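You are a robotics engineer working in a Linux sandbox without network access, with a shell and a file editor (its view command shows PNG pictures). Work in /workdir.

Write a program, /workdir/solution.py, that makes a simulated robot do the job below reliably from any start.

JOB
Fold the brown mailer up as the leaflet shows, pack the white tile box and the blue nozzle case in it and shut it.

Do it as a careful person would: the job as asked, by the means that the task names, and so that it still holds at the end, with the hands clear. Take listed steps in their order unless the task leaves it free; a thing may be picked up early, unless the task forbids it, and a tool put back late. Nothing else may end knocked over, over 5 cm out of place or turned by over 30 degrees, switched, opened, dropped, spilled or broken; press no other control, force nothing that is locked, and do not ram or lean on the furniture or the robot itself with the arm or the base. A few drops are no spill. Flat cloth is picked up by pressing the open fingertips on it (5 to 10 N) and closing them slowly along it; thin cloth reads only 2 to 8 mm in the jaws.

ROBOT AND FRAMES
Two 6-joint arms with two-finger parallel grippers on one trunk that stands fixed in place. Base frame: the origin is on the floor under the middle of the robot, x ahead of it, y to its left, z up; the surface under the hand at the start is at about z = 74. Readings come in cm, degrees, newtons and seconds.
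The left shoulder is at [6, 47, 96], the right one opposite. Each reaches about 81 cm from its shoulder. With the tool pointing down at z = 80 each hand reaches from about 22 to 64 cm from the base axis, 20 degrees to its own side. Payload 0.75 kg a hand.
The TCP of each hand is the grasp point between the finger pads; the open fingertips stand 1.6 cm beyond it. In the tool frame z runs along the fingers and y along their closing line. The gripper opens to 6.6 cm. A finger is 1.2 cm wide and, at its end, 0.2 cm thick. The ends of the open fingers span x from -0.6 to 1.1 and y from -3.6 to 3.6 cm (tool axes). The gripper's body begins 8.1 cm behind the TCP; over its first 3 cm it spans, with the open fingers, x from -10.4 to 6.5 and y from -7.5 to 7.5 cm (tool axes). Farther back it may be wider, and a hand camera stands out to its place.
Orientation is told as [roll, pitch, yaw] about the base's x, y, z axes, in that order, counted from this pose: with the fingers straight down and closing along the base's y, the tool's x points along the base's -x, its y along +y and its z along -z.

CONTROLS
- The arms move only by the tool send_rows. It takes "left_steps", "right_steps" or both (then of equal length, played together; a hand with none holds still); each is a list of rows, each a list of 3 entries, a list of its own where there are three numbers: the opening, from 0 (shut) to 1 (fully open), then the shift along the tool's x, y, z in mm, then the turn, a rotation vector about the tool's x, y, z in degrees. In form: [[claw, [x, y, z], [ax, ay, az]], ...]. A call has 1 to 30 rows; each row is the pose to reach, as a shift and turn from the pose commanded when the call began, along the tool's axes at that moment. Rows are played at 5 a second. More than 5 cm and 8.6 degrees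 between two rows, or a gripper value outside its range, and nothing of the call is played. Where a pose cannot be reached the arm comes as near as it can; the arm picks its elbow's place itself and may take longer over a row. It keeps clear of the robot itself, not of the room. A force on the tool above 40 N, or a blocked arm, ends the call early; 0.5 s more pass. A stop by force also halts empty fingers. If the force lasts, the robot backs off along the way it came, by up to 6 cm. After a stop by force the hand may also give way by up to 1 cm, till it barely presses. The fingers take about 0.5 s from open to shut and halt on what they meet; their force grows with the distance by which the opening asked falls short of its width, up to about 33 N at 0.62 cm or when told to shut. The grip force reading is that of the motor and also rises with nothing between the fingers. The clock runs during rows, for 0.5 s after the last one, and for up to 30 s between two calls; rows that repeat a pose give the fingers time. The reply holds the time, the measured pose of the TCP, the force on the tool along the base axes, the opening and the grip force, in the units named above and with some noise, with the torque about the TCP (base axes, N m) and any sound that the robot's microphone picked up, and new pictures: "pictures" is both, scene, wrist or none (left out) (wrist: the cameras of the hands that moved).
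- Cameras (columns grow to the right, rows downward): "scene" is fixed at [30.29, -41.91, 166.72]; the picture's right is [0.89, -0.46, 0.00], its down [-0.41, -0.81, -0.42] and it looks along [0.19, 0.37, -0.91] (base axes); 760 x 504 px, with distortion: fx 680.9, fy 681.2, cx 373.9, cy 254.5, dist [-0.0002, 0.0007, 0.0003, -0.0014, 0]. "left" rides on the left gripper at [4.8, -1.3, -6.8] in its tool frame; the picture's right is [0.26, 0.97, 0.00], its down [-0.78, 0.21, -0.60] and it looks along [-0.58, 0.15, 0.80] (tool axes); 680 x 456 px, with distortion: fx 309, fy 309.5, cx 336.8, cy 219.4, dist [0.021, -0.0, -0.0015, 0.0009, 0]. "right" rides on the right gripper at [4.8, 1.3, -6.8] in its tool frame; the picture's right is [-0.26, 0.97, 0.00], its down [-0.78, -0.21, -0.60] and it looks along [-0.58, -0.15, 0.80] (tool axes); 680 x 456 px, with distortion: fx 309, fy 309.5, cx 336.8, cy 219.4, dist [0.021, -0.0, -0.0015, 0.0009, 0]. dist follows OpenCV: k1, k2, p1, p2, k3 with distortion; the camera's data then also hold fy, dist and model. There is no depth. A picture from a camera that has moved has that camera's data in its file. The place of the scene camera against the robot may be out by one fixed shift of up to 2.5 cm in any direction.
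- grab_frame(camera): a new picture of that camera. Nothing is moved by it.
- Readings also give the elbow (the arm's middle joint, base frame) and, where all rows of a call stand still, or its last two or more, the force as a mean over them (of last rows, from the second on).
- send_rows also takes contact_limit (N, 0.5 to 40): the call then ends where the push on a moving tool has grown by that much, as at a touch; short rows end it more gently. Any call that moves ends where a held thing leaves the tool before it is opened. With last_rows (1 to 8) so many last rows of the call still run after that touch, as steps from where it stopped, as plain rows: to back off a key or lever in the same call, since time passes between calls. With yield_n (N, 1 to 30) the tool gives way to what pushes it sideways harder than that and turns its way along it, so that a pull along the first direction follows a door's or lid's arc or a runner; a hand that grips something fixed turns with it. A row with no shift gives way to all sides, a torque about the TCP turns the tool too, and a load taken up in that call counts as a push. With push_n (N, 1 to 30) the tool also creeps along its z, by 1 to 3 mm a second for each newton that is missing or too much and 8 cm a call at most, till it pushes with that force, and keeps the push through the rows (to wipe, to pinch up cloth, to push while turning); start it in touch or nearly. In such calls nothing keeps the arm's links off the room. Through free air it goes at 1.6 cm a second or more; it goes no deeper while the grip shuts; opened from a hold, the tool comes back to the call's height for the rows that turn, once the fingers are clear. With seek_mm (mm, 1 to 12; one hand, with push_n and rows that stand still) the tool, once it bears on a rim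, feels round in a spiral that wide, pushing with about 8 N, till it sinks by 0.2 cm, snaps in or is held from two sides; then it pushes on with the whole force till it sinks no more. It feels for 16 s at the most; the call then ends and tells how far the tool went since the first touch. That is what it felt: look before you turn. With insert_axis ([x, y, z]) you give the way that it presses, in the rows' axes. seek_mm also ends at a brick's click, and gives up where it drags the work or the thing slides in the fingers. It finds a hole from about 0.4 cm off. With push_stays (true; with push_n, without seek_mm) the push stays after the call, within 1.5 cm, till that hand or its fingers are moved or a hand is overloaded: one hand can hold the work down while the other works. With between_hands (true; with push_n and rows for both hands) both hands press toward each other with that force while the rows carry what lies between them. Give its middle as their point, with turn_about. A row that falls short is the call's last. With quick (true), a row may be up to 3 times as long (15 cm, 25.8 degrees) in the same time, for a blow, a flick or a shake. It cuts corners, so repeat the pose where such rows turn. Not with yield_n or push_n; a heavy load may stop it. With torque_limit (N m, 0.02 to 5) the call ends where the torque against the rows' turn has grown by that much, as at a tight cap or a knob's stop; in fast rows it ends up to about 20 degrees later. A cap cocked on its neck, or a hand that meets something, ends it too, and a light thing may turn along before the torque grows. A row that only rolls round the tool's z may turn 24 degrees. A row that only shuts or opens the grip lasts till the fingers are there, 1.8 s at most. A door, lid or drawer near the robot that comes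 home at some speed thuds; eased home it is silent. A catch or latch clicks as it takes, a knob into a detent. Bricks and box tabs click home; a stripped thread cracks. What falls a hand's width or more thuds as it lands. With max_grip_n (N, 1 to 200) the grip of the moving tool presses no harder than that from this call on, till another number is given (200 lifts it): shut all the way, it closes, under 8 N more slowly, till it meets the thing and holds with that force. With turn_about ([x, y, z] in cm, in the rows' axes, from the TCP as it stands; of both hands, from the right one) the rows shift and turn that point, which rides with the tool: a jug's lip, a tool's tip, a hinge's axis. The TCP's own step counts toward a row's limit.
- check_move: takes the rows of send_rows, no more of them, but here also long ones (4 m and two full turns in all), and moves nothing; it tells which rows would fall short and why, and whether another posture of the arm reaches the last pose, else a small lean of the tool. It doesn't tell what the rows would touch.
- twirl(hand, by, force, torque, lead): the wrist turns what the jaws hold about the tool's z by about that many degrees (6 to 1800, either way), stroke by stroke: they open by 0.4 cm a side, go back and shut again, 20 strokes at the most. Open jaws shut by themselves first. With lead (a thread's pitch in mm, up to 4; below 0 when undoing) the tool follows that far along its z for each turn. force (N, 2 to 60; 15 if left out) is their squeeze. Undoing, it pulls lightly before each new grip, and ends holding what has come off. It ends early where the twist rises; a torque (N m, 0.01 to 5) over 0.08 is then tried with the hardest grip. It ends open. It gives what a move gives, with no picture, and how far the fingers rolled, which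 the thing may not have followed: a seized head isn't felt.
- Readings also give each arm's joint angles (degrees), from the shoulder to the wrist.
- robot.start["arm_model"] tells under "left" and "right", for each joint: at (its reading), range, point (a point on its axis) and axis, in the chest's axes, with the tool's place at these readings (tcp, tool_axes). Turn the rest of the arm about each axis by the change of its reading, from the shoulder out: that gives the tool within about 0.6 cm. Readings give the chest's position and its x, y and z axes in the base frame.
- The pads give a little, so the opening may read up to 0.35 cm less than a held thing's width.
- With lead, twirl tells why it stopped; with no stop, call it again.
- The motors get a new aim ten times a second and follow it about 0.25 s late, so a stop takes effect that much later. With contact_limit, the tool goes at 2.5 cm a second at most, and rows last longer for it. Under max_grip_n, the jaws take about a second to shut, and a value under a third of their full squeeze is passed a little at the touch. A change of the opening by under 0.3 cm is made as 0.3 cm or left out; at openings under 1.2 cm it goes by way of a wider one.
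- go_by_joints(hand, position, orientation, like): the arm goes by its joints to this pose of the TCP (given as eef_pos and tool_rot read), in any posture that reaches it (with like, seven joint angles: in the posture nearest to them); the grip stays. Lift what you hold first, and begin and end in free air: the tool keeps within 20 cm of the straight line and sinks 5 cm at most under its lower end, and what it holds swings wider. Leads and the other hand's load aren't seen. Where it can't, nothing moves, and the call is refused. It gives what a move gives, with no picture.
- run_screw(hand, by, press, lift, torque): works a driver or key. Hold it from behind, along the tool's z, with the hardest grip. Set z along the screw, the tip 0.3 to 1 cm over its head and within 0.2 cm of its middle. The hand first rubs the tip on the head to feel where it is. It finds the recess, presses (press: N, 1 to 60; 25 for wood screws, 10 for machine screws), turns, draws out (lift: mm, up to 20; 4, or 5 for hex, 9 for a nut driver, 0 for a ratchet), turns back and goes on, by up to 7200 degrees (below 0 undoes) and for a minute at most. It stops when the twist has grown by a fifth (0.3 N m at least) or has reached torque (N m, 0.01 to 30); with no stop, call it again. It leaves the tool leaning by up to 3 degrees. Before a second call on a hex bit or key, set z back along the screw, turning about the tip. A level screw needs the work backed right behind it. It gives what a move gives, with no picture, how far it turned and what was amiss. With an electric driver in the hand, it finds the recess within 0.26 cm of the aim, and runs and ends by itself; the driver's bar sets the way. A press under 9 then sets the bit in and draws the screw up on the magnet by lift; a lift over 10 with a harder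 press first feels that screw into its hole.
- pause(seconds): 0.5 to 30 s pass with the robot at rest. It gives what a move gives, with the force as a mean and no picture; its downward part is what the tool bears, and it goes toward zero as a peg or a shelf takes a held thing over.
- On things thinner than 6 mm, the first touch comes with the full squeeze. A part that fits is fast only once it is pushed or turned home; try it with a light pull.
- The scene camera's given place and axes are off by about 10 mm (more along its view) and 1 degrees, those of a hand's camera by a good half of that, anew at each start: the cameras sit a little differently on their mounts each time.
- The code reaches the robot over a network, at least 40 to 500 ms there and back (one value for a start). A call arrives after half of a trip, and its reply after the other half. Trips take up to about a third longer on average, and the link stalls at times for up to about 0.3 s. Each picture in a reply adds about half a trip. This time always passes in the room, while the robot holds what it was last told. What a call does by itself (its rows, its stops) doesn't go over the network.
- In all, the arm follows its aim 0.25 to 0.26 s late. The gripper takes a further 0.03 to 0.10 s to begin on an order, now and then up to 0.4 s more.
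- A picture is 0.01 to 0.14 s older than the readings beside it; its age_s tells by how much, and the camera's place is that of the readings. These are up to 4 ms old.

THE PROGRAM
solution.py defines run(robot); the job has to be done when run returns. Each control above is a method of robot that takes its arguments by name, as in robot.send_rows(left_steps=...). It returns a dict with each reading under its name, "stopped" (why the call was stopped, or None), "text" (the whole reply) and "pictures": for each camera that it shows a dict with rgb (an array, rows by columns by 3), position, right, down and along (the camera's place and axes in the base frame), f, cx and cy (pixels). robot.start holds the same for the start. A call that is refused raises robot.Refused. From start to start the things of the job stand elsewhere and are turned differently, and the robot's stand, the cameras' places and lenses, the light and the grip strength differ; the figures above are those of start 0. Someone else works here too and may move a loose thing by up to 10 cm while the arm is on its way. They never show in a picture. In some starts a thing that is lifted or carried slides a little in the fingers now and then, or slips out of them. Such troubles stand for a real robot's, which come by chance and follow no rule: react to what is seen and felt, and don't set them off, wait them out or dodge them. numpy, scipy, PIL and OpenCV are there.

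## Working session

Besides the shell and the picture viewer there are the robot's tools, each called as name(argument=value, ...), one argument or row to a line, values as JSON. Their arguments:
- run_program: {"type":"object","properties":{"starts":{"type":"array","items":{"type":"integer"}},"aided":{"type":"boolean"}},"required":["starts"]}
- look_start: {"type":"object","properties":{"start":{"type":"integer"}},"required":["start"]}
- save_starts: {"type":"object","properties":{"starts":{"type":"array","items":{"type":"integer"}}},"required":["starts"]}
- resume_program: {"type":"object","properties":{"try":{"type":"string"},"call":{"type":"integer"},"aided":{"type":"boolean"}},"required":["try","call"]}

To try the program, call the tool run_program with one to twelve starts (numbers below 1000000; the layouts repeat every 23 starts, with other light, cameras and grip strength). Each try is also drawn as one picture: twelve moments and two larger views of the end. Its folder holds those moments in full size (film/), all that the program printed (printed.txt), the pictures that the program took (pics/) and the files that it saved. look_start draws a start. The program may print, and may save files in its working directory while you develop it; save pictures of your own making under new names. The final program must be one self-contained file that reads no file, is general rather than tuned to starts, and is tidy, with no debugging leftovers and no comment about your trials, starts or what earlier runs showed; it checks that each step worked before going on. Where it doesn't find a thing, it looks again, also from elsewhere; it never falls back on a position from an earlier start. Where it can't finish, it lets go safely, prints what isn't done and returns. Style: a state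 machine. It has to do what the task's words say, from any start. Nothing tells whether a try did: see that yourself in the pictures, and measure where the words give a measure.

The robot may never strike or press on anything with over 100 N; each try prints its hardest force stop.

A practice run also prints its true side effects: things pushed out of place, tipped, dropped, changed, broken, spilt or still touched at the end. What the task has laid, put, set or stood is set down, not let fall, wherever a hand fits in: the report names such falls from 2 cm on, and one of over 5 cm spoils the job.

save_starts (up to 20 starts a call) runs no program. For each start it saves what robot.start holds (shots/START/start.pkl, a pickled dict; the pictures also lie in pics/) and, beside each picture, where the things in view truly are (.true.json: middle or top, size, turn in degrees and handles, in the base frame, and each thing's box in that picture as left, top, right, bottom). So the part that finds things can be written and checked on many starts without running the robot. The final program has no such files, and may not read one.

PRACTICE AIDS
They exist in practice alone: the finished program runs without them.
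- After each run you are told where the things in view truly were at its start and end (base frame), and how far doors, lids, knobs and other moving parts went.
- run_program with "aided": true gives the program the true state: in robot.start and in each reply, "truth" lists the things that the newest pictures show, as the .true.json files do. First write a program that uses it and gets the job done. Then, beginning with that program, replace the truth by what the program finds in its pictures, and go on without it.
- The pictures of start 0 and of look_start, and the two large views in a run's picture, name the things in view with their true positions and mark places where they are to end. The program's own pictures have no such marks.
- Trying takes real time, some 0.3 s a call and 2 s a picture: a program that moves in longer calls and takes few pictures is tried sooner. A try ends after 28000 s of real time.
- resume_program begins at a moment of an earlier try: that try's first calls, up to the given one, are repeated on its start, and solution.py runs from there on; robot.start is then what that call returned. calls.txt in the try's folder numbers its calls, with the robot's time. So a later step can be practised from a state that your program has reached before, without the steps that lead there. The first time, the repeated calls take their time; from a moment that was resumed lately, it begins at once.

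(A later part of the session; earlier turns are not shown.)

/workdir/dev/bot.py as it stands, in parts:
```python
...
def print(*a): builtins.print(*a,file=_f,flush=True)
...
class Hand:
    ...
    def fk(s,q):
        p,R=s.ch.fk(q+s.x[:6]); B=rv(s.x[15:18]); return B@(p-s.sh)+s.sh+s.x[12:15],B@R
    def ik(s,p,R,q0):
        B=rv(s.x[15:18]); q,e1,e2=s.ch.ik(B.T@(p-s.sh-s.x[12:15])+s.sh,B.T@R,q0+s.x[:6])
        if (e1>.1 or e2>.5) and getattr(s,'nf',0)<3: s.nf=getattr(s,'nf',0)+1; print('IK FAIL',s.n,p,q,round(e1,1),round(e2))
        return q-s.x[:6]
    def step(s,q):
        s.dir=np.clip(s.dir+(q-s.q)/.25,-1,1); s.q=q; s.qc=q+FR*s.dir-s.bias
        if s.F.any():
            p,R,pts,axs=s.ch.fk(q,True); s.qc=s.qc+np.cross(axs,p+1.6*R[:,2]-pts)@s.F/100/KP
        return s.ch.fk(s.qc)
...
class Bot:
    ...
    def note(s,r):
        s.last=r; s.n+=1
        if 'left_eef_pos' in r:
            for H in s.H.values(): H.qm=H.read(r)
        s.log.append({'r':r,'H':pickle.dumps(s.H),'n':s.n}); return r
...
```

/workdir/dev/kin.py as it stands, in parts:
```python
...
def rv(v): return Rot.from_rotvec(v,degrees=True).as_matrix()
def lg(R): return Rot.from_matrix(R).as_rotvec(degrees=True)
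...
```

```bash
cd /workdir; ls; ls dev; cat solution.py; cat dev/bot.py
```

```text
dev
pics
runs
shots
solution.py
start0
__pycache__
base0.py
bot.py
cal1.py
cal11.pkl
cal2.py
cal3.py
chk.py
dims.py
flat.py
fr1.py
fr2.py
fr3.py
geo.py
go.sh
hull.py
kin.py
last.sh
lock
mont.py
rect.py
import sys; sys.path.insert(0,'/workdir/dev')
from bot import *
def run(robot):
    b=resume(robot,'021_start11',28); b.c,b.M=b.box(); h='right'
    try: body(b,robot,h)
    finally: b.save()
def body(b,robot,h):
    lift(b,'left',[0,0,3]); path(b,'left',[([-2,4,9],aim(0,60,-90,1),.9),([0,3,7],aim(0,55,-179,1),.9)],step=3,turn=7); Rh=aim(0,52,180,1); hold(b,'left',[.5,2.5],Rh,.9,N=7,up=3)
    path(b,'left',[([2.7,2.5,.8],Rh,.9,[3,0,-7])],step=.3); b.show('drag','left')
    p=tipb(b,'left'); path(b,'left',[([p[0],2.5,.8],Rh,.9,[0,0,-18])]); b.show('held','left'); b.c,b.M=b.box()
    R=rv([0,-10,0])@aim(0,78,0,-1)
    for x in(0,-1.5,-3): print(x,check(b,h,P(b,[-8+x,-2.5,.5],R,1))[:150])
    path(b,h,[([0,-12,11],aim(10,65,0,-1),1),([-7,-4,6],R,1)],step=3)
    if not pry2(b,h,[-4.64,-2.5,0],[-1,0,0],6.06,R,55,7,3): return
    def wall(th,r,g,N):
        A={'F':th}; n=frames(A)['F'][0]@[0,0,-1]; return fingerpose(on(A,'F',-4.64-r,-2.5,-.05),R,g,[-1,0,0]),R,g,-n*N
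    for a in((70,5.6,.7,3.5),(85,5,.5,3.5),(100,5,.5,3.5)):
        path(b,h,[wall(*a)],step=.4); b.show(f'{a[0]}',h)
    path(b,h,[wall(70,5.3,.7,1.5),wall(45,6,.9,0)],step=.8); lift(b,h,[0,-2,5]); b.show('out',h); b.pic('scene')
    b.c,b.M=b.box(); fw=b.truth()['front wall']['now']
    if fw<40: return
    def ear(ph,off=0,d=(0,0,0)):
        A={'F':fw-ph/25,'rFE':ph}; R=aim(-10,42,-90,-1); return on(A,'rFE',-7.7,-11,-.25-off)-R[:,0]*.45+d,R,0
    p,R,g=ear(0,1.3,(0,-4,1)); path(b,h,[([-5,-12,11],aim(0,70,-45,-1),1),(p+[0,0,4],R,0),(p,R,0)],step=3); path(b,h,[ear(0,1.3)],step=1.5)
    path(b,h,[ear(a) for a in(20,50,70,90,110,130,150,168)],step=.6); b.show('ear',h)
    path(b,h,[ear(130),ear(100),ear(70,.5),ear(60,1,(0,-4,3))],step=1.5); b.show('ear off',h)
    path(b,h,[([0,-14,9],aim(0,65,-90,-1),0)],step=3); b.pic('scene')
    lift(b,'left',[0,4,9]); b.c,b.M=b.box(); hold(b,h,[0,-10],aim(0,65,-90,-1),0,up=5)
    path(b,'left',[([-7,6,9],aim(0,65,-179,1),1)],step=3,turn=7); R=aim(0,65,180,1)
    path(b,'left',[([-7.2,3,2],R,1),([-7.2,3,1.3],R,1)],step=1.5); b.show('straddle','left')
    path(b,'left',[([-6.2,3,1.3],R,.6,[2,0,0]),([-5.2,3,1.3],R,.25,[3,0,0]),([-4.9,3,1.3],R,.15,[2,0,0])],step=.15); b.show('erect','left')
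    H=b.H['left']; b.play({'left':[(H.q,0)]},hold=3,max_grip_n=20); b.show('pinch','left')
    path(b,'left',[([-4.7,3,.7],R,0,[0,0,-15])]); b.show('press','left'); b.pic('scene'); b.c,b.M=b.box()
    lift(b,h,[0,-3,5]); R=aim(0,72,-90,-1); path(b,h,[([-2,-19,6],R,1)],step=3)
    if not pry2(b,h,[-2.3,-8.33,0],[0,-1,0],12.72,R,40,4.5,0,(5,45)): return
    p=tipb(b,h); path(b,h,[(p+[0,-.3,0],R,1),(p+[0,-2,1],R,1)],step=.5); b.show('off',h); b.pic('scene')
    def roll(o,P,I,el,g,a,N=0,off=.1):
        A={'rO':o,'rP':P,'rI':I}; R=aim(0,el,-90,-1); up=np.array([0,cs(el)[1],cs(el)[0]]); n=frames(A)['rI'][0]@[0,0,-1]
        return fingerpose(on(A,'rI',0,-15.1-a,-off),R,g,up),R,g,-n*N
    R=aim(0,45,-90,-1); path(b,h,[([0,-21,11],aim(0,60,-90,-1),1),([.45,-25,6],R,0),([.45,-22.5,1.2],R,0),([.45,-20.3,1.2],R,0)],step=1.5); b.show('under',h)
    for a in((30,0,0,45,0,4.5,.5),(60,5,0,45,0,3,1),(90,10,5,45,0,2.5,1),(90,50,10,50,.6,2.5,1),(90,85,10,60,.65,2.8,1),(90,90,40,76,.6,3.5,1),(90,90,70,86,.38,3.8,0)):
        path(b,h,[roll(*a)],step=.6); b.show(f'roll {a[:3]}',h)
    b.pic('scene')
    path(b,h,[roll(90,90,90,90,.14,3.8,0,0)]*3,step=.3); b.show('roll 180',h)
    H=b.H[h]; b.play({h:[(H.q,.08)]},hold=3,max_grip_n=15); b.show('squeeze',h); b.pic('scene','right')
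    b.play({h:[(H.q,.4)]},hold=3); b.show('open',h); lift(b,h,[0,0,7]); b.show('up',h); b.pic('scene','right')
import numpy as np, pickle, sys, builtins
from kin import *
np.set_printoptions(precision=2,suppress=True,linewidth=160)
_f=open('out.txt','w')
def print(*a): builtins.print(*a,file=_f,flush=True)
KP=np.array([.75,4,4,.175,.65,.175]); FR=np.array([.18,.75,.5,.1,.3,.25]); SAG=np.array([0,.45,-.1,0,.1,0])
class Hand:
    def __init__(s,name,start,cal):
        s.n=name; s.ch=Chain(start['arm_model'][name]); s.x=cal; s.sh=np.array([6,47*(1 if name=='left' else -1),96.])
        s.q=s.read(start); s.qm=s.q.copy(); s.cmd=s.ch.fk(s.q); s.g=1.0; s.dir=np.zeros(6); s.bias=SAG.copy(); s.qc=s.q.copy(); s.F=np.zeros(3)
    def read(s,r): return s.ch.ik(np.array(r[s.n+'_eef_pos']),rpy2R(r[s.n+'_tool_rot']),np.array(r[s.n+'_joint angles'])[J])[0]
    def fk(s,q):
        p,R=s.ch.fk(q+s.x[:6]); B=rv(s.x[15:18]); return B@(p-s.sh)+s.sh+s.x[12:15],B@R
    def ik(s,p,R,q0):
        B=rv(s.x[15:18]); q,e1,e2=s.ch.ik(B.T@(p-s.sh-s.x[12:15])+s.sh,B.T@R,q0+s.x[:6])
        if (e1>.1 or e2>.5) and getattr(s,'nf',0)<3: s.nf=getattr(s,'nf',0)+1; print('IK FAIL',s.n,p,q,round(e1,1),round(e2))
        return q-s.x[:6]
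    def step(s,q):
        s.dir=np.clip(s.dir+(q-s.q)/.25,-1,1); s.q=q; s.qc=q+FR*s.dir-s.bias
        if s.F.any():
            p,R,pts,axs=s.ch.fk(q,True); s.qc=s.qc+np.cross(axs,p+1.6*R[:,2]-pts)@s.F/100/KP
        return s.ch.fk(s.qc)
    def tip(s,q=None):
        p,R=s.fk(s.qm if q is None else q); return p+R[:,2]*1.6,R
class Bot:
    """poses are those of the fingertip point (1.6 beyond the TCP), in true coordinates"""
    def __init__(s,robot,cal,state=None):
        s.r=robot; s.log=[]; s.H=state or {h:Hand(h,robot.start,cal[h]) for h in('left','right')}; s.n=-1; s.note(robot.start)
    def note(s,r):
        s.last=r; s.n+=1
        if 'left_eef_pos' in r:
            for H in s.H.values(): H.qm=H.read(r)
        s.log.append({'r':r,'H':pickle.dumps(s.H),'n':s.n}); return r
    def save(s): pickle.dump(s.log,open('log.pkl','wb'))
    def dense(s,h,way,step,turn):
        H=s.H[h]; p,R=H.tip(H.q); g=H.g; q=H.q; out=[]
        for w in way:
            p2,R2=np.array(w[0],float),w[1]; g2=w[2] if len(w)>2 else g
            v=lg(R.T@R2); n=int(max(1,np.ceil(np.linalg.norm(p2-p)/step),np.ceil(np.linalg.norm(v)/turn)))
            for i in range(n):
                Ri=R@rv(v*(i+1)/n); q=H.ik(p+(p2-p)*(i+1)/n-1.6*Ri[:,2],Ri,q); out.append((q,g2))
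            p,R,g=p2,R2,g2
        return out
    def play(s,P,hold=0,pictures=None,**k):
        n=max(len(v) for v in P.values())+hold
        for v in P.values(): v+=[v[-1]]*(n-len(v))
        for i in range(0,n,30):
            a={}
            for h,v in P.items():
                H=s.H[h]; p,R=H.cmd; rows=[]
                for q,g in v[i:i+30]:
                    H.cmd=p2,R2=H.step(q); H.g=g; rows.append([float(g),(10*R.T@(p2-p)).tolist(),lg(R.T@R2).tolist()])
                a[h+'_steps']=rows
            if pictures and i+30>=n: a['pictures']=pictures
            r=s.note(s.r.send_rows(**a,**k))
            ex=[l for l in r['text'].split('\n') if not l.startswith(('time','left_','right_','chest','left joints','right joints','stops so far'))]
            if r['stopped'] or ex: print('  !!',ex)
            for h in s.H:
                if r['stopped'] or h+' hand out of reach' in r['text']:
                    H=s.H[h]; H.q=H.qm.copy(); H.cmd=H.ch.fk(H.q); H.qc=H.q.copy(); H.F=np.zeros(3)
            if r['stopped']: break
        return r
    def move(s,step=3.2,turn=6.5,left=None,right=None,**k):
        return s.play({h:s.dense(h,w,step,turn) for h,w in(('left',left),('right',right)) if w},**k)
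    def settle(s,*hands,tol=.12,n=3,pictures=None):
        for i in range(n):
            P={}
            for h in hands:
                H=s.H[h]; e=H.q-H.qm
                if np.linalg.norm(H.tip(H.q)[0]-H.tip()[0])>tol:
                    for j in range(6):
                        if abs(e[j])>.06:
                            if np.sign(e[j])*H.dir[j]>.9: H.bias[j]-=e[j]*.8
                            else: H.bias[j]-=e[j]*.3; H.dir[j]=np.sign(e[j])
                    P[h]=[(H.q,H.g)]
            if not P: break
            s.play(P,hold=1)
    def press(s,h,N,**k):
        H=s.H[h]; H.F=np.array([0,0,-N*1.]); return s.play({h:[(H.q,H.g)]},hold=1,**k)
    def pic(s,*cams):
        for c in cams:
            r=s.r.grab_frame(camera=c); r={**s.last,**r}; s.note(r)
    def truth(s):
        return {t['name'].replace('brown mailer ',''):t for t in s.last.get('truth',[])}
    def box(s):
        t=s.truth()['brown mailer']; return np.array([*t['centre'][:2],74.0]),rv([0,0,t['yaw']+90])
    def angles(s):
        T=s.truth(); m=T.get('brown mailer')
        sh=lambda n:''.join(w[0] for w in n.split()).upper()
        return (f"box{m['centre']} {m['yaw']} t{m['tilt']} " if m else '')+' '.join(f"{sh(n)}={t['now']:.0f}" for n,t in T.items() if 'now' in t and abs(t['now'])>0.5)
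    def show(s,tag='',*hands):
        o=f"#{s.n} {tag} t={s.last.get('time')}"
        for h in hands:
            H=s.H[h]; p=H.tip()[0]; o+=f" | {h[0]} {s.M.T@(p-s.c)} d{s.M.T@(p-H.tip(H.q)[0])} F{(s.M.T@s.last[h+'_contact_force']).round(0)} w{s.last[h+'_gripper_width']}"
        print(o,'|',s.angles())
    def W(s,p,z,x,g=None):
        w=(s.c+s.M@np.array(p,float),s.M@tool(z,x)); return w if g is None else w+(g,)
def tool(z,x):
    z=unit(z); x=np.array(x,float); x=unit(x-z*(x@z)); return np.stack([x,np.cross(z,x),z],1)
def cs(a): return np.cos(np.radians(a)),np.sin(np.radians(a))
def resume(robot,run,call):
    log=pickle.load(open(f'/workdir/runs/{run}/log.pkl','rb')); log={l.get('n',i):l for i,l in enumerate(log)}
    b=Bot(robot,None,pickle.loads(log[call]['H'])); b.n=call; b.log[0]['n']=call; return b
def say(b,tag,*h): b.show(tag,*h)
def earpose(b,sx,sy,th,r,a,back,g,xs=-1,shift=0):
    """fingertip on the ear of wall sx, side sy; back = direction from the tip to the wrist"""
    c,s=cs(th); h=np.array([sx*c,0,s]); back=unit(back); d=unit(back-h*(back@h)); n=np.cross(h,d)
    n*=np.sign(n@(np.array([-sx*s,0,c])*abs(d[1])-np.array([0,sy,0])*(d@[-sx*s,0,c])))
    p=np.array([sx*4.64,sy*8,.14])+r*h+a*d+shift*n
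    return b.W(p,-back,xs*h,g)
def force(b,h,F,n=3,**k):
    H=b.H[h]; F0=H.F.copy(); F=b.M@np.array(F,float); p,R=H.cmd; rows=[]
    for i in range(n+1):
        H.F=F0+(F-F0)*min(1,(i+1)/n); H.cmd=p2,R2=H.step(H.q); rows.append([float(H.g),(10*R.T@(p2-p)).tolist(),lg(R.T@R2).tolist()])
    r=b.note(b.r.send_rows(**{h+'_steps':rows},**k))
    if r['stopped']: print('!!',r['stopped'])
def frows(b,h,seq,**k):
    """seq: list of (way point, force in box axes); one row each"""
    H=b.H[h]; r=None
    for i in range(0,len(seq),30):
        p,R=H.cmd; rows=[]
        for w,F in seq[i:i+30]:
            q=H.ik(w[0]-1.6*w[1][:,2],w[1],H.q); H.F=b.M@np.array(F,float); H.g=w[2]; H.cmd=p2,R2=H.step(q); rows.append([float(H.g),(10*R.T@(p2-p)).tolist(),lg(R.T@R2).tolist()])
        r=b.note(b.r.send_rows(**{h+'_steps':rows},**k))
        ex=[l for l in r["text"].split("\n") if not l.startswith(("time","left_","right_","chest","left joints","right joints","stops so far"))]
        if ex: print("  !!",ex)
        if r["stopped"] or 'out of reach' in r['text']:
            H.q=H.qm.copy(); H.cmd=H.ch.fk(H.q); H.F=np.zeros(3); break
    return r
def finger(b,p,z,x,g,side):
    """pose that puts the inner face of the finger on 'side' (a direction) at p"""
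    R=tool(z,x); y=R[:,1]*np.sign(R[:,1]@side); return b.W(np.array(p,float)-y*3.3*g-R[:,0]*.45,z,x,g)
def pry(b,h,hinge,out,L,x,top,e=72,F=5.5):
    hinge=np.array(hinge,float); out=np.array(out,float); c,s=cs(e); up=np.array([0,0,1.]); z=-out*c-up*s
    at=lambda r,t,dz=0: finger(b,hinge+r*(out*cs(t)[0]+up*cs(t)[1])+up*dz,z,x,1,out)
    b.move(**{h:[at(L+.5,0,4)]}); b.move(**{h:[at(L+.5,0,.8)]},step=1.2); b.settle(h)
    seq=[(at(L+.45,0,dz),[0,0,0]) for dz in(.5,.25,0,-.15)]+[(at(L+d,0,-.15),-up*2) for d in(.4,.2,0)]+[(at(L,0,-.15),-up*2-out*F*k) for k in(.33,.66,1,1)]
    frows(b,h,seq); b.show('edge',h)
    ts=np.r_[np.arange(0,1,.15),np.arange(1,L*np.radians(top),.3)]/L*57.3
    frows(b,h,[(at(L,t),-F*(out*cs(t)[0]+up*cs(t)[1])) for t in ts]); b.show('pried',h)
    t=ts[-1]; frows(b,h,[(at(L,t),-F*k*(out*cs(t)[0]+up*cs(t)[1])) for k in(.66,.33,0)]+[(at(L+d,t),[0,0,0]) for d in(.4,.8)]); b.show('off',h)
def variant():
    import os
    for i in range(99):
        try: os.close(os.open(f'/workdir/dev/lock/{i}',os.O_CREAT|os.O_EXCL)); print('variant',i); return i
        except FileExistsError: pass
def pry(b,h,hinge,out,L,x,top,e=72,F=6):
    hinge=np.array(hinge,float); out=np.array(out,float); c,s=cs(e); up=np.array([0,0,1.]); z=-out*c-up*s; H=b.H[h]
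    d=lambda t: out*cs(t)[0]+up*cs(t)[1]; Z=[0,0,0]
    at=lambda r,t,dz=0: finger(b,hinge+r*d(t)+up*dz,z,x,1,out)
    slipped=lambda: np.linalg.norm(H.tip()[0]-H.tip(H.q)[0])>1.2
    for k in range(5):
        b.move(**{h:[at(L+.6,0,2),at(L+.6,0,.8)]},step=2)
        seq=[(at(L+.55,0,dz),Z) for dz in(.4,.1,-.15)]+[(at(L+v,0,-.15),-up*2) for v in(.4,.2,0)]+[(at(L,0,-.15),-up*2-out*F*k) for k in(.33,.66,1,1)]
        seq+=[(at(L,t),-F*d(t)) for t in np.arange(0,1.1,.15)/L*57.3]; frows(b,h,seq); b.show('edge',h); t=1.05/L*57.3
        if not slipped():
            ts=np.arange(1.3,L*np.radians(top),.3)/L*57.3; t=ts[-1]
            frows(b,h,[(at(L,t),-F*d(t)) for t in ts]); b.show('pried',h)
        ok=not slipped()
        frows(b,h,[(at(L,t),-F*k*d(t)) for k in(.66,.33,0)]+[(at(L+v,t),Z) for v in(.4,.8)]); b.show('off',h)
        if ok: return
        b.c,b.M=b.box()
def check(b,h,w):
    H=b.H[h]; p,R=H.cmd; r=b.r.check_move(**{h+'_steps':[[1.0,(10*R.T@(w[0]-1.6*w[1][:,2]-p)).tolist(),lg(R.T@w[1]).tolist()]]}); b.n+=1
    return r['text']
def ang(b):
    T=b.truth(); return b.angles()
import geo
from geo import aim,on,frames,fingerpose
def P(b,p,R,g): return (b.c+b.M@np.array(p,float),b.M@R,g)
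def path(b,h,keys,step=.7,turn=6,**k):
    """keys: (p,R,g,F) in box axes; interpolated from the present command"""
    H=b.H[h]; p,R=H.tip(H.q); g=H.g; F=b.M.T@H.F; seq=[]
    for key in keys:
        p2,R2,g2=P(b,*key[:3]); F2=np.array(key[3] if len(key)>3 else [0,0,0],float); v=lg(R.T@R2)
        n=int(max(1,np.ceil(np.linalg.norm(p2-p)/step),np.ceil(np.linalg.norm(v)/turn),np.ceil(np.linalg.norm((F2-F)*[1,1,.4])/2.5)))
        for u in (np.arange(n)+1)/n: seq.append(((p+(p2-p)*u,R@rv(v*u),g+(g2-g)*u),F+(F2-F)*u))
        p,R,g,F=p2,R2,g2,F2
    return frows(b,h,seq,**k)
def hold(b,h,p,R,g=1,N=18,up=4):
    z=.28+max(0,-R[2,0]); path(b,h,[([*p,z+up],R,g)],step=3.5,turn=7); path(b,h,[([*p,z+.9],R,g),([*p,z],R,g),([*p,z],R,g,[0,0,-N])],step=1.2)
def lift(b,h,d):
    H=b.H[h]; p,R=H.tip(H.q); p=b.M.T@(p-b.c); R=b.M.T@R; path(b,h,[(p,R,H.g),(p+d,R,H.g)],step=2)
def tipb(b,h): return b.M.T@(b.H[h].tip()[0]-b.c)
def lag(b,h): H=b.H[h]; return b.M.T@(H.tip(H.q)[0]-H.tip()[0])
def pry2(b,h,hinge,out,L,R,top,F,T=0,fade=(15,60),tries=3):
    hinge=np.array(hinge,float); out=np.array(out,float); up=np.array([0,0,1.]); H=b.H[h]; Z=[0,0,0]
    d=lambda t: out*cs(t)[0]+up*cs(t)[1]; at=lambda r,t,dz=0: finger(b,hinge+r*d(t)+up*dz,R[:,2],R[:,0],1,out)
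    f=lambda t: -F*np.interp(t,fade,(1,.3))*d(t)+T*min(1,t/10)*d(t+90)
    for k in range(tries):
        b.move(**{h:[at(L+.6,0,2),at(L+.6,0,.8)]},step=2)
        seq=[(at(L+.55,0,dz),Z) for dz in(.4,.1,-.15)]+[(at(L+v,0,-.15),-up*2) for v in(.4,.2,0)]+[(at(L,0,-.15),-up*2-out*F*k) for k in(.25,.5,.75,1,1)]
        seq+=[(at(L,t),f(t)) for t in np.arange(0,1.1,.15)/L*57.3]; frows(b,h,seq); b.show('edge',h); t=1.05/L*57.3
        if np.linalg.norm(lag(b,h))<1.2:
            ts=np.arange(1.3,L*np.radians(top),.3)/L*57.3; t=ts[-1]
            frows(b,h,[(at(L,t),f(t)) for t in ts]); b.show('pried',h)
            if np.linalg.norm(lag(b,h))<1.5: return True
        frows(b,h,[(at(L,t),f(t)*k) for k in(.66,.33,0)]+[(at(L+v,t),Z) for v in(.4,.8)]); b.show('off',h); b.c,b.M=b.box()
    return False
```

```bash
cd /workdir; cat dev/geo.py; cat dev/kin.py; cat dev/flat.py; cat dev/go.sh dev/last.sh dev/mont.py
```

```text
import numpy as np, cv2, pickle
from kin import *
np.set_printoptions(precision=2,suppress=True,linewidth=170)
def cs(a): return np.cos(np.radians(a)),np.sin(np.radians(a))
def arc(cx,cy,r,a0,a1,n): return [(cx+r*np.cos(a),cy+r*np.sin(a)) for a in np.radians(np.linspace(a0,a1,n))]
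def rect(x0,x1,y0,y1): return [(x0,y0),(x1,y0),(x1,y1),(x0,y1)]
def sym(h): return h+[(x,-y) for x,y in h[::-1]]
PAN={'base':(None,None,None,rect(-4.64,4.64,-8.33,8.33)),
 'F':('base',(-4.64,0),(-1,0),sym(arc(-10.7,0,1.1,15,90,4)+[(-10.7,8),(-4.64,8)])),
 'B':('base',(4.64,0),(1,0),rect(4.64,10.75,-8,8)),
 'L':('B',(10.75,0),(1,0),rect(10.75,19.7,-7.2,7.2)),
 'T':('L',(19.7,0),(1,0),sym([(19.7,6.7)]+arc(22.9,4.4,2.3,90,0,5)))}
for n,s in(('l',1),('r',-1)):
    m=lambda P,sx=1:[(sx*x,s*y) for x,y in P]
    ear=[(4.95,8),(10.55,8),(10.45,9.7),(8.9,12.2),(5.3,12.2),(4.95,11.9)]
    PAN[n+'FE']=('F',(0,8*s),(0,s),m(ear,-1)); PAN[n+'BE']=('B',(0,8*s),(0,s),m(ear))
    PAN[n+'W']=('L',(0,7.2*s),(0,s),m([(10.95,7.2),(11.6,9.2),(13,11),(14.9,12.3),(17.2,12.3),(19.1,7.2)]))
    PAN[n+'O']=('base',(0,8.33*s),(0,s),m(rect(-4.78,4.78,8.33,14.43)))
    PAN[n+'P']=(n+'O',(0,14.43*s),(0,s),m(rect(-4.38,4.38,14.43,15.1)))
    PAN[n+'I']=(n+'P',(0,15.1*s),(0,s),m([(-4.35,15.1),(4.35,15.1),(4.05,21.05),(-4.05,21.05)]))
def frames(A):
    T={}
    for n,(par,pt,d,_) in PAN.items():
        if par is None: T[n]=(np.eye(3),np.zeros(3)); continue
        R,t=T[par]; Q=rod(np.array([d[1],-d[0],0.]),np.radians(A.get(n,0))); p=np.array([*pt,.14]); T[n]=(R@Q,t+R@(p-Q@p))
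    return T
def on(A,n,x,y,z=.14): R,t=frames(A)[n]; return R@[x,y,z]+t
DT={}
for n,v in PAN.items():
    im=np.full((700,700),255,np.uint8); cv2.fillPoly(im,[np.round((np.array(v[3])+35)*10).astype(np.int32)],0); DT[n]=cv2.distanceTransform(im,cv2.DIST_L2,5)/10
def blk(x0,x1,y0,y1,b0,b1,d=.6):
    g=[np.linspace(a,b,max(2,int(abs(b-a)/d)+1)) for a,b in((x0,x1),(y0,y1),(-b0,-b1))]; P=np.stack(np.meshgrid(*g,indexing='ij'),-1)
    k=np.ones(P.shape[:3],bool); k[1:-1,1:-1,1:-1]=0; return P[k]
def fing():
    o=[]
    for b in np.arange(0,9.7,.35):
        u=min(b/7,1); o.append(blk(-.1-2.7*u,1+1.3*u,0,.25+2.45*u,b,b+.01,.4))
    return np.vstack(o)
FG=fing()
def parts(g,hand):
    w=3.3*g; cy=-1.3 if hand=='left' else 1.3; f=FG+[0,w,0]; near=FG[:,2]>-1.3
    P={'tip+':f[near],'tip-':f[near]*[1,-1,1],'f+':f[~near],'f-':f[~near]*[1,-1,1],'rail':blk(-3.3,3.3,-7.6,7.6,9.7,12.3),'cam':blk(3.5,6.3,cy-1.4,cy+1.4,7.8,10.5),
       'mount':blk(-10.6,-4,-2.2,2.2,11,15.5),'body':blk(-3.3,3.3,-3.5,3.5,12.3,24,1.)}
    return P
def cloud(p,R,g,hand): return {k:v@R.T+p for k,v in parts(g,hand).items()}
def clear(p,R,g,hand,A,lim=1.0):
    T=frames(A); out={}
    for k,P in cloud(p,R,g,hand).items():
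        if P[:,2].min()<lim and k[:3]!='tip': out[k+'/table']=round(P[:,2].min(),1)
        for n,(Q,t) in T.items():
            if n=='base' or (abs(Q[2,2]-1)<1e-6 and abs(t[2])<1e-6): continue
            U=(P-t)@Q; ij=np.clip(np.round((U[:,:2]+35)*10).astype(int),0,699); d=DT[n][ij[:,1],ij[:,0]]; dz=U[:,2]-.14
            D=np.hypot(d,np.maximum(np.abs(dz)-.14,0)); m=D.min()
            if m<lim:
                z=dz[d==0]
                if len(z) and z.min()<.14 and z.max()>-.14: m=-min(z.max()+.14,.14-z.min())
                out[k+'/'+n]=round(m,1)
    return out
def apart(a,b):
    from scipy.spatial import cKDTree
    P=np.vstack(list(cloud(*a,'left').values())); Q=np.vstack(list(cloud(*b,'right').values())); return round(cKDTree(P).query(Q)[0].min(),1)
def tool(z,x):
    z=unit(z); x=np.array(x,float); x=unit(x-z*(x@z)); return np.stack([x,np.cross(z,x),z],1)
_s=pickle.load(open('/workdir/shots/11/start.pkl','rb')); CH={h:Chain(_s['arm_model'][h]) for h in('left','right')}
def joints(h,p,R,q0=None,c=(32,0,74)):
    P=np.array(c)+p-1.6*R[:,2]
    if q0 is not None: return CH[h].ik(P,R,q0)
    best=None
    for j4 in(0,70,-70):
        for j7 in(0,110,-110):
            r=CH[h].ik(P,R,[45,30,100,j4,50,j7]); k=r[1]+r[2]+(r[0][4]<0)*.5
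            if best is None or k<best[0]-1e-2: best=(k,r)
    return best[1]
def aim(az,el,roll,sy):
    """az: 0 = straight from own side, + = from the lid's side; roll 0 = camera below; + turns the camera toward +X"""
    ca,sa=cs(az); ce,se=cs(el); b=np.array([sa*ce,sy*ca*ce,se]); x0=np.array([sa*se,sy*ca*se,-ce]); t=np.array([ca,-sy*sa,0]); c,s=cs(roll)
    return tool(-b,c*x0+s*t)
def fmt(d): return ' '.join(f'{k}={v}' for k,v in d.items())
def fingerpose(p,R,g,side):
    y=R[:,1]*np.sign(R[:,1]@side); return np.array(p,float)-y*3.3*g-R[:,0]*.45
import numpy as np
from scipy.spatial.transform import Rotation as Rot
R0=np.diag([-1.,1,-1])
def rpy2R(r): return Rot.from_euler('xyz',r,degrees=True).as_matrix()@R0
def R2rpy(R): return Rot.from_matrix(R@R0).as_euler('xyz',degrees=True)
def rv(v): return Rot.from_rotvec(v,degrees=True).as_matrix()
def lg(R): return Rot.from_matrix(R).as_rotvec(degrees=True)
def unit(v): v=np.asarray(v,float); return v/np.linalg.norm(v)
J=[0,1,3,4,5,6]
def rod(a,t):
    K=np.array([[0,-a[2],a[1]],[a[2],0,-a[0]],[-a[1],a[0],0]]); return np.eye(3)+np.sin(t)*K+(1-np.cos(t))*K@K
class Chain:
    def __init__(s,m):
        s.at=np.array(m['at'])[J]; s.pt=np.array(m['point'])[J]+[0,0,96]; s.ax=np.array(m['axis'])[J]; s.ax/=np.linalg.norm(s.ax,axis=1)[:,None]
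        s.rng=np.array(m['range'])[J]; s.tcp=np.array(m['tcp'])+[0,0,96]; s.R=Rot.from_matrix(np.array(m['tool_axes']).T).as_matrix()
    def fk(s,q,full=False):
        R=np.eye(3); t=np.zeros(3); pts=[];axs=[]
        for i in range(6):
            pts.append(R@s.pt[i]+t); axs.append(R@s.ax[i])
            Q=rod(s.ax[i],np.radians(q[i]-s.at[i])); t=t+R@(s.pt[i]-Q@s.pt[i]); R=R@Q
        if full: return R@s.tcp+t,R@s.R,np.array(pts),np.array(axs)
        return R@s.tcp+t,R@s.R
    def jac(s,q):
        p,R,pts,axs=s.fk(q,True)
        return p,R,np.vstack([np.cross(axs,p-pts).T*np.pi/180,axs.T])
    def ik(s,p,R,q0,n=60):
        q=np.array(q0,float)
        for _ in range(n):
            pp,RR,Jm=s.jac(q); e=np.r_[p-pp,lg(R@RR.T)]; W=np.array([1,1,1,.3,.3,.3])
            if np.abs(e).max()<.01: break
            A=Jm*W[:,None]; dq=np.linalg.solve(A.T@A+1e-4*np.eye(6),A.T@(e*W)); dq*=min(1,15/np.abs(dq).max())
            q=np.clip(q+dq,s.rng[:,0],s.rng[:,1])
        pp,RR=s.fk(q)
        return q,np.linalg.norm(p-pp),np.linalg.norm(lg(R@RR.T))
import numpy as np, cv2
from kin import *
from scipy.optimize import least_squares
from scipy.spatial import cKDTree
def arc(cx,cy,r,a0,a1,n): return [(cx+r*np.cos(a),cy+r*np.sin(a)) for a in np.radians(np.linspace(a0,a1,n))]
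HALF=arc(-10.7,0,1.1,0,90,5)+[(-10.7,8.0),(-10.55,8.05),(-10.45,9.7),(-8.9,12.2),(-5.3,12.2),(-4.78,11.9),(-4.78,14.43),(-4.4,14.43),(-4.35,15.1),(-4.05,21.05),(-.85,21.05),(-.85,21.3),(.85,21.3),(.85,21.05),(4.05,21.05),(4.35,15.1),(4.4,14.43),(4.78,14.43),(4.78,11.9),(5.3,12.2),(8.9,12.2),(10.45,9.7),(10.55,8.05),(10.95,7.4),(11.6,9.2),(13,11),(14.9,12.3),(17.2,12.3),(19.1,7.3),(19.7,7.25),(19.7,6.7)]+arc(22.9,4.4,2.3,90,0,5)
def outline(half=HALF,step=.25):
    P=np.array(list(half)+[(x,-y) for x,y in half[::-1]][:-1]); pts=[];ns=[]
    for a,b in zip(P,np.roll(P,-1,0)):
        L=np.linalg.norm(b-a); n=max(1,int(round(L/step))); d=(b-a)/L
        for t in (np.arange(n)+.5)/n: pts.append(a+(b-a)*t); ns.append([-d[1],d[0]])
    return np.array(pts),np.array(ns)
def camR(c): return Rot.from_matrix(np.stack([c['right'],c['down'],c['along']],1)).as_matrix()
def pix(c,D):
    x=D[...,0]/D[...,2]; y=D[...,1]/D[...,2]
    k1,k2,p1,p2,k3=c['dist']; r=x*x+y*y; q=1+k1*r+k2*r*r+k3*r**3
    return np.stack([c['f']*(x*q+2*p1*x*y+p2*(r+2*x*x))+c['cx'], c['fy']*(y*q+p1*(r+2*y*y)+2*p2*x*y)+c['cy']],-1)
def rays(c,uv):
    K=np.array([[c['f'],0,c['cx']],[0,c['fy'],c['cy']],[0,0,1]])
    n=cv2.undistortPoints(np.asarray(uv,float).reshape(-1,1,2),K,np.array(c['dist'],float)).reshape(-1,2)
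    return np.c_[n,np.ones(len(n))]
def edges(rgb):
    f=cv2.GaussianBlur(rgb.astype(np.float32),(0,0),.8); s=f.sum(2)+20
    w=(f[...,0]-f[...,2])/s; lum=f.mean(2)
    tab=(lum>90)&(w<.09)&(w>-.05); w0=np.median(w[tab]); l0=np.median(lum[tab])
    br=(w>w0+.09)&(lum>.4*l0); w1=np.median(w[br]); 
    b=f[...,2]; a=(w-w0)/(w1-w0)
    m=((a>.5)&(lum>.33*l0)).astype(np.uint8); m=cv2.morphologyEx(m,cv2.MORPH_OPEN,np.ones((3,3),np.uint8))
    T=cv2.erode(((a<.3)&(lum>.6*l0)).astype(np.uint8),np.ones((3,3),np.uint8))
    near=cv2.dilate(T,cv2.getStructuringElement(cv2.MORPH_ELLIPSE,(9,9)))>0
    e=(m>0)&(cv2.erode(m,np.array([[0,1,0],[1,1,1],[0,1,0]],np.uint8))==0)&near
    ys,xs=np.nonzero(e); g=cv2.GaussianBlur(a,(0,0),1.); gx=cv2.Sobel(g,cv2.CV_32F,1,0)[ys,xs]; gy=cv2.Sobel(g,cv2.CV_32F,0,1)[ys,xs]
    n=-np.c_[gx,gy]; n/=np.linalg.norm(n,axis=1)[:,None]+1e-9; p=np.c_[xs,ys].astype(np.float32)
    ts=np.linspace(-2.5,3.5,13); Q=(p[:,None]+n[:,None]*ts[None,:,None]).astype(np.float32)
    v=cv2.remap(a.astype(np.float32),Q[...,0],Q[...,1],cv2.INTER_LINEAR); v=np.clip(v/np.maximum(v[:,:1],.6),0,1)
    t=ts[0]+np.trapezoid(v,ts,axis=1)
    return p+n*t[:,None],n
def fit_cam(c,M,cen,half=HALF,E=None,gates=(60,40,25,15,8,4,2.5,2,2)):
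    """true camera pose, given the true blank pose"""
    o,on=outline(half); W=np.c_[o,np.full(len(o),.2)]@M.T+cen; Wn=np.c_[on,np.zeros(len(o))]@M.T
    e,en=E if E is not None else edges(c['rgb']); p=np.array(c['position'],float); R=camR(c)
    for gate in gates:
      for it in range(3):
        D=(W-p)@R; ok=D[:,2]>3; u=pix(c,D[ok]); Tn=np.cross([0,0,1],Wn[ok])
        tt=pix(c,(W[ok]+.05*Tn-p)@R)-u; n=np.c_[-tt[:,1],tt[:,0]]; n/=np.linalg.norm(n,axis=1)[:,None]
        n*=np.sign(((pix(c,(W[ok]+.05*Wn[ok]-p)@R)-u)*n).sum(1))[:,None]
        d,i=cKDTree(np.c_[u,n*gate*1.2]).query(np.c_[e,en*gate*1.2]); k=d<gate*1.2+3
        Wk=W[ok][i[k]]; nk=n[i[k]]; ek=e[k]
        def res(x):
            r=((pix(c,(Wk-p-x[:3])@(rv(x[3:])@R))-ek)*nk).sum(1)
            return np.r_[r,x[:3]*gate*.5,x[3:]*gate*.05]
        s=least_squares(res,np.zeros(6),loss='cauchy',f_scale=gate/3,max_nfev=4); p=p+s.x[:3]; R=rv(s.x[3:])@R
    r=s.fun[:-6]
    Jm=s.jac[:-6]; cov=np.linalg.inv(Jm.T@Jm+1e-6*np.eye(6))
    return p,R,dict(n=int(k.sum()),tot=len(e),med=np.median(np.abs(r)),e=ek,u=pix(c,(W[ok]-p)@R),sd=np.sqrt(np.diag(cov))*2,cov=cov)
#!/bin/bash
rm -rf /workdir/dev/lock; mkdir /workdir/dev/lock; date +%T
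#!/bin/bash
date +%T; n=$(ls /workdir/runs | tail -1 | cut -c1-3)
for d in /workdir/runs/${n}_*; do echo $d; cut -c1-${1:-220} $d/out.txt; grep -A14 Traceback $d/printed.txt; done; true
import sys,glob,cv2,numpy as np,os
a=sys.argv[1:]; d=sorted(glob.glob('/workdir/runs/*/'))[-1]
if a and os.path.isdir('/workdir/runs/'+a[0]): d='/workdir/runs/'+a.pop(0)+'/'
pat=a[0] if a else '*'; lo=int(a[1]) if len(a)>1 else 1; hi=int(a[2]) if len(a)>2 else 9999; W=int(a[3]) if len(a)>3 else 3
f=[x for x in sorted(glob.glob(d+f'pics/*{pat}.png')) if lo<=int(os.path.basename(x)[:3])<=hi]; w=1500//W; h=w*2//3; ims=[]
for x in f:
    im=cv2.imread(x)
    if 'scene' not in x: im=cv2.rotate(im,cv2.ROTATE_180)
    elif os.environ.get('CROP'): x0,y0,cw=map(int,os.environ['CROP'].split(',')); im=im[y0:y0+cw*2//3,x0:x0+cw]
    im=cv2.resize(im,(w,h),interpolation=cv2.INTER_AREA if im.shape[1]>w else cv2.INTER_CUBIC); cv2.putText(im,os.path.basename(x)[:-4],(4,16),0,.5,(0,0,255),1); ims.append(im)
while len(ims)%W: ims.append(ims[0]*0)
cv2.imwrite('/tmp/a.png',np.vstack([np.hstack(ims[i:i+W]) for i in range(0,len(ims),W)]))
```

View /workdir/start0/pics/000_scene.png

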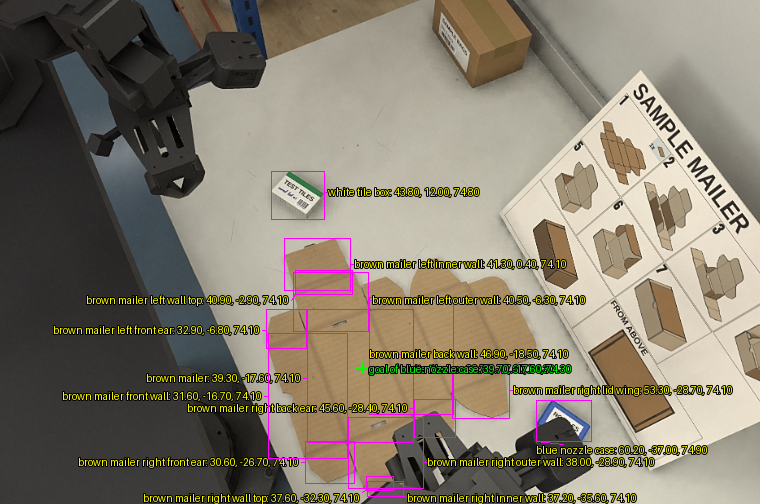

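```bash
cd /workdir; cat >> dev/bot.py <<'EOF'
def frows(b,h,seq,**k):
    """seq: list of (way point, force in box axes); one row each"""
    H=b.H[h]; r=None; cm=[]; p,R=H.cmd; st=(H.q,H.F)
    for w,F in seq:
        q=H.ik(w[0]-1.6*w[1][:,2],w[1],H.q); H.F=b.M@np.array(F,float); H.g=w[2]; p2,R2=H.step(q); v=lg(R.T@R2)
        n=int(max(1,np.ceil(np.linalg.norm(p2-p)/4.5),np.ceil(np.linalg.norm(v)/8.2)))
        cm+=[(p+(p2-p)*(i+1)/n,R@rv(v*(i+1)/n),H.g) for i in range(n)]; p,R=p2,R2
    for i in range(0,len(cm),30):
        p,R=H.cmd; rows=[[float(g),(10*R.T@(p2-p)).tolist(),lg(R.T@R2).tolist()] for p2,R2,g in cm[i:i+30]]; H.cmd=cm[i:i+30][-1][:2]
        r=b.note(b.r.send_rows(**{h+'_steps':rows},**k))
        ex=[l for l in r["text"].split("\n") if not l.startswith(("time","left_","right_","chest","left joints","right joints","stops so far"))]
        if ex: print("  !!",ex)
        if r["stopped"] or 'out of reach' in r['text']:
            H.q=H.qm.copy(); H.cmd=H.ch.fk(H.q); H.F=np.zeros(3); break
    return r
EOF
sed -i "s/path(b,'left',\[(\[2.7,2.5,.8\],Rh,.9,\[3,0,-7\])\],step=.3)/path(b,'left',[([5.5,2.5,.8],Rh,.9,[3,0,-7])],step=.3)/" solution.py; grep -n "5.5,2.5" solution.py | cut -c1-120; dev/go.sh
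```

```text
9:    path(b,'left',[([5.5,2.5,.8],Rh,.9,[3,0,-7])],step=.3); b.show('drag','left')
09:58:33
```

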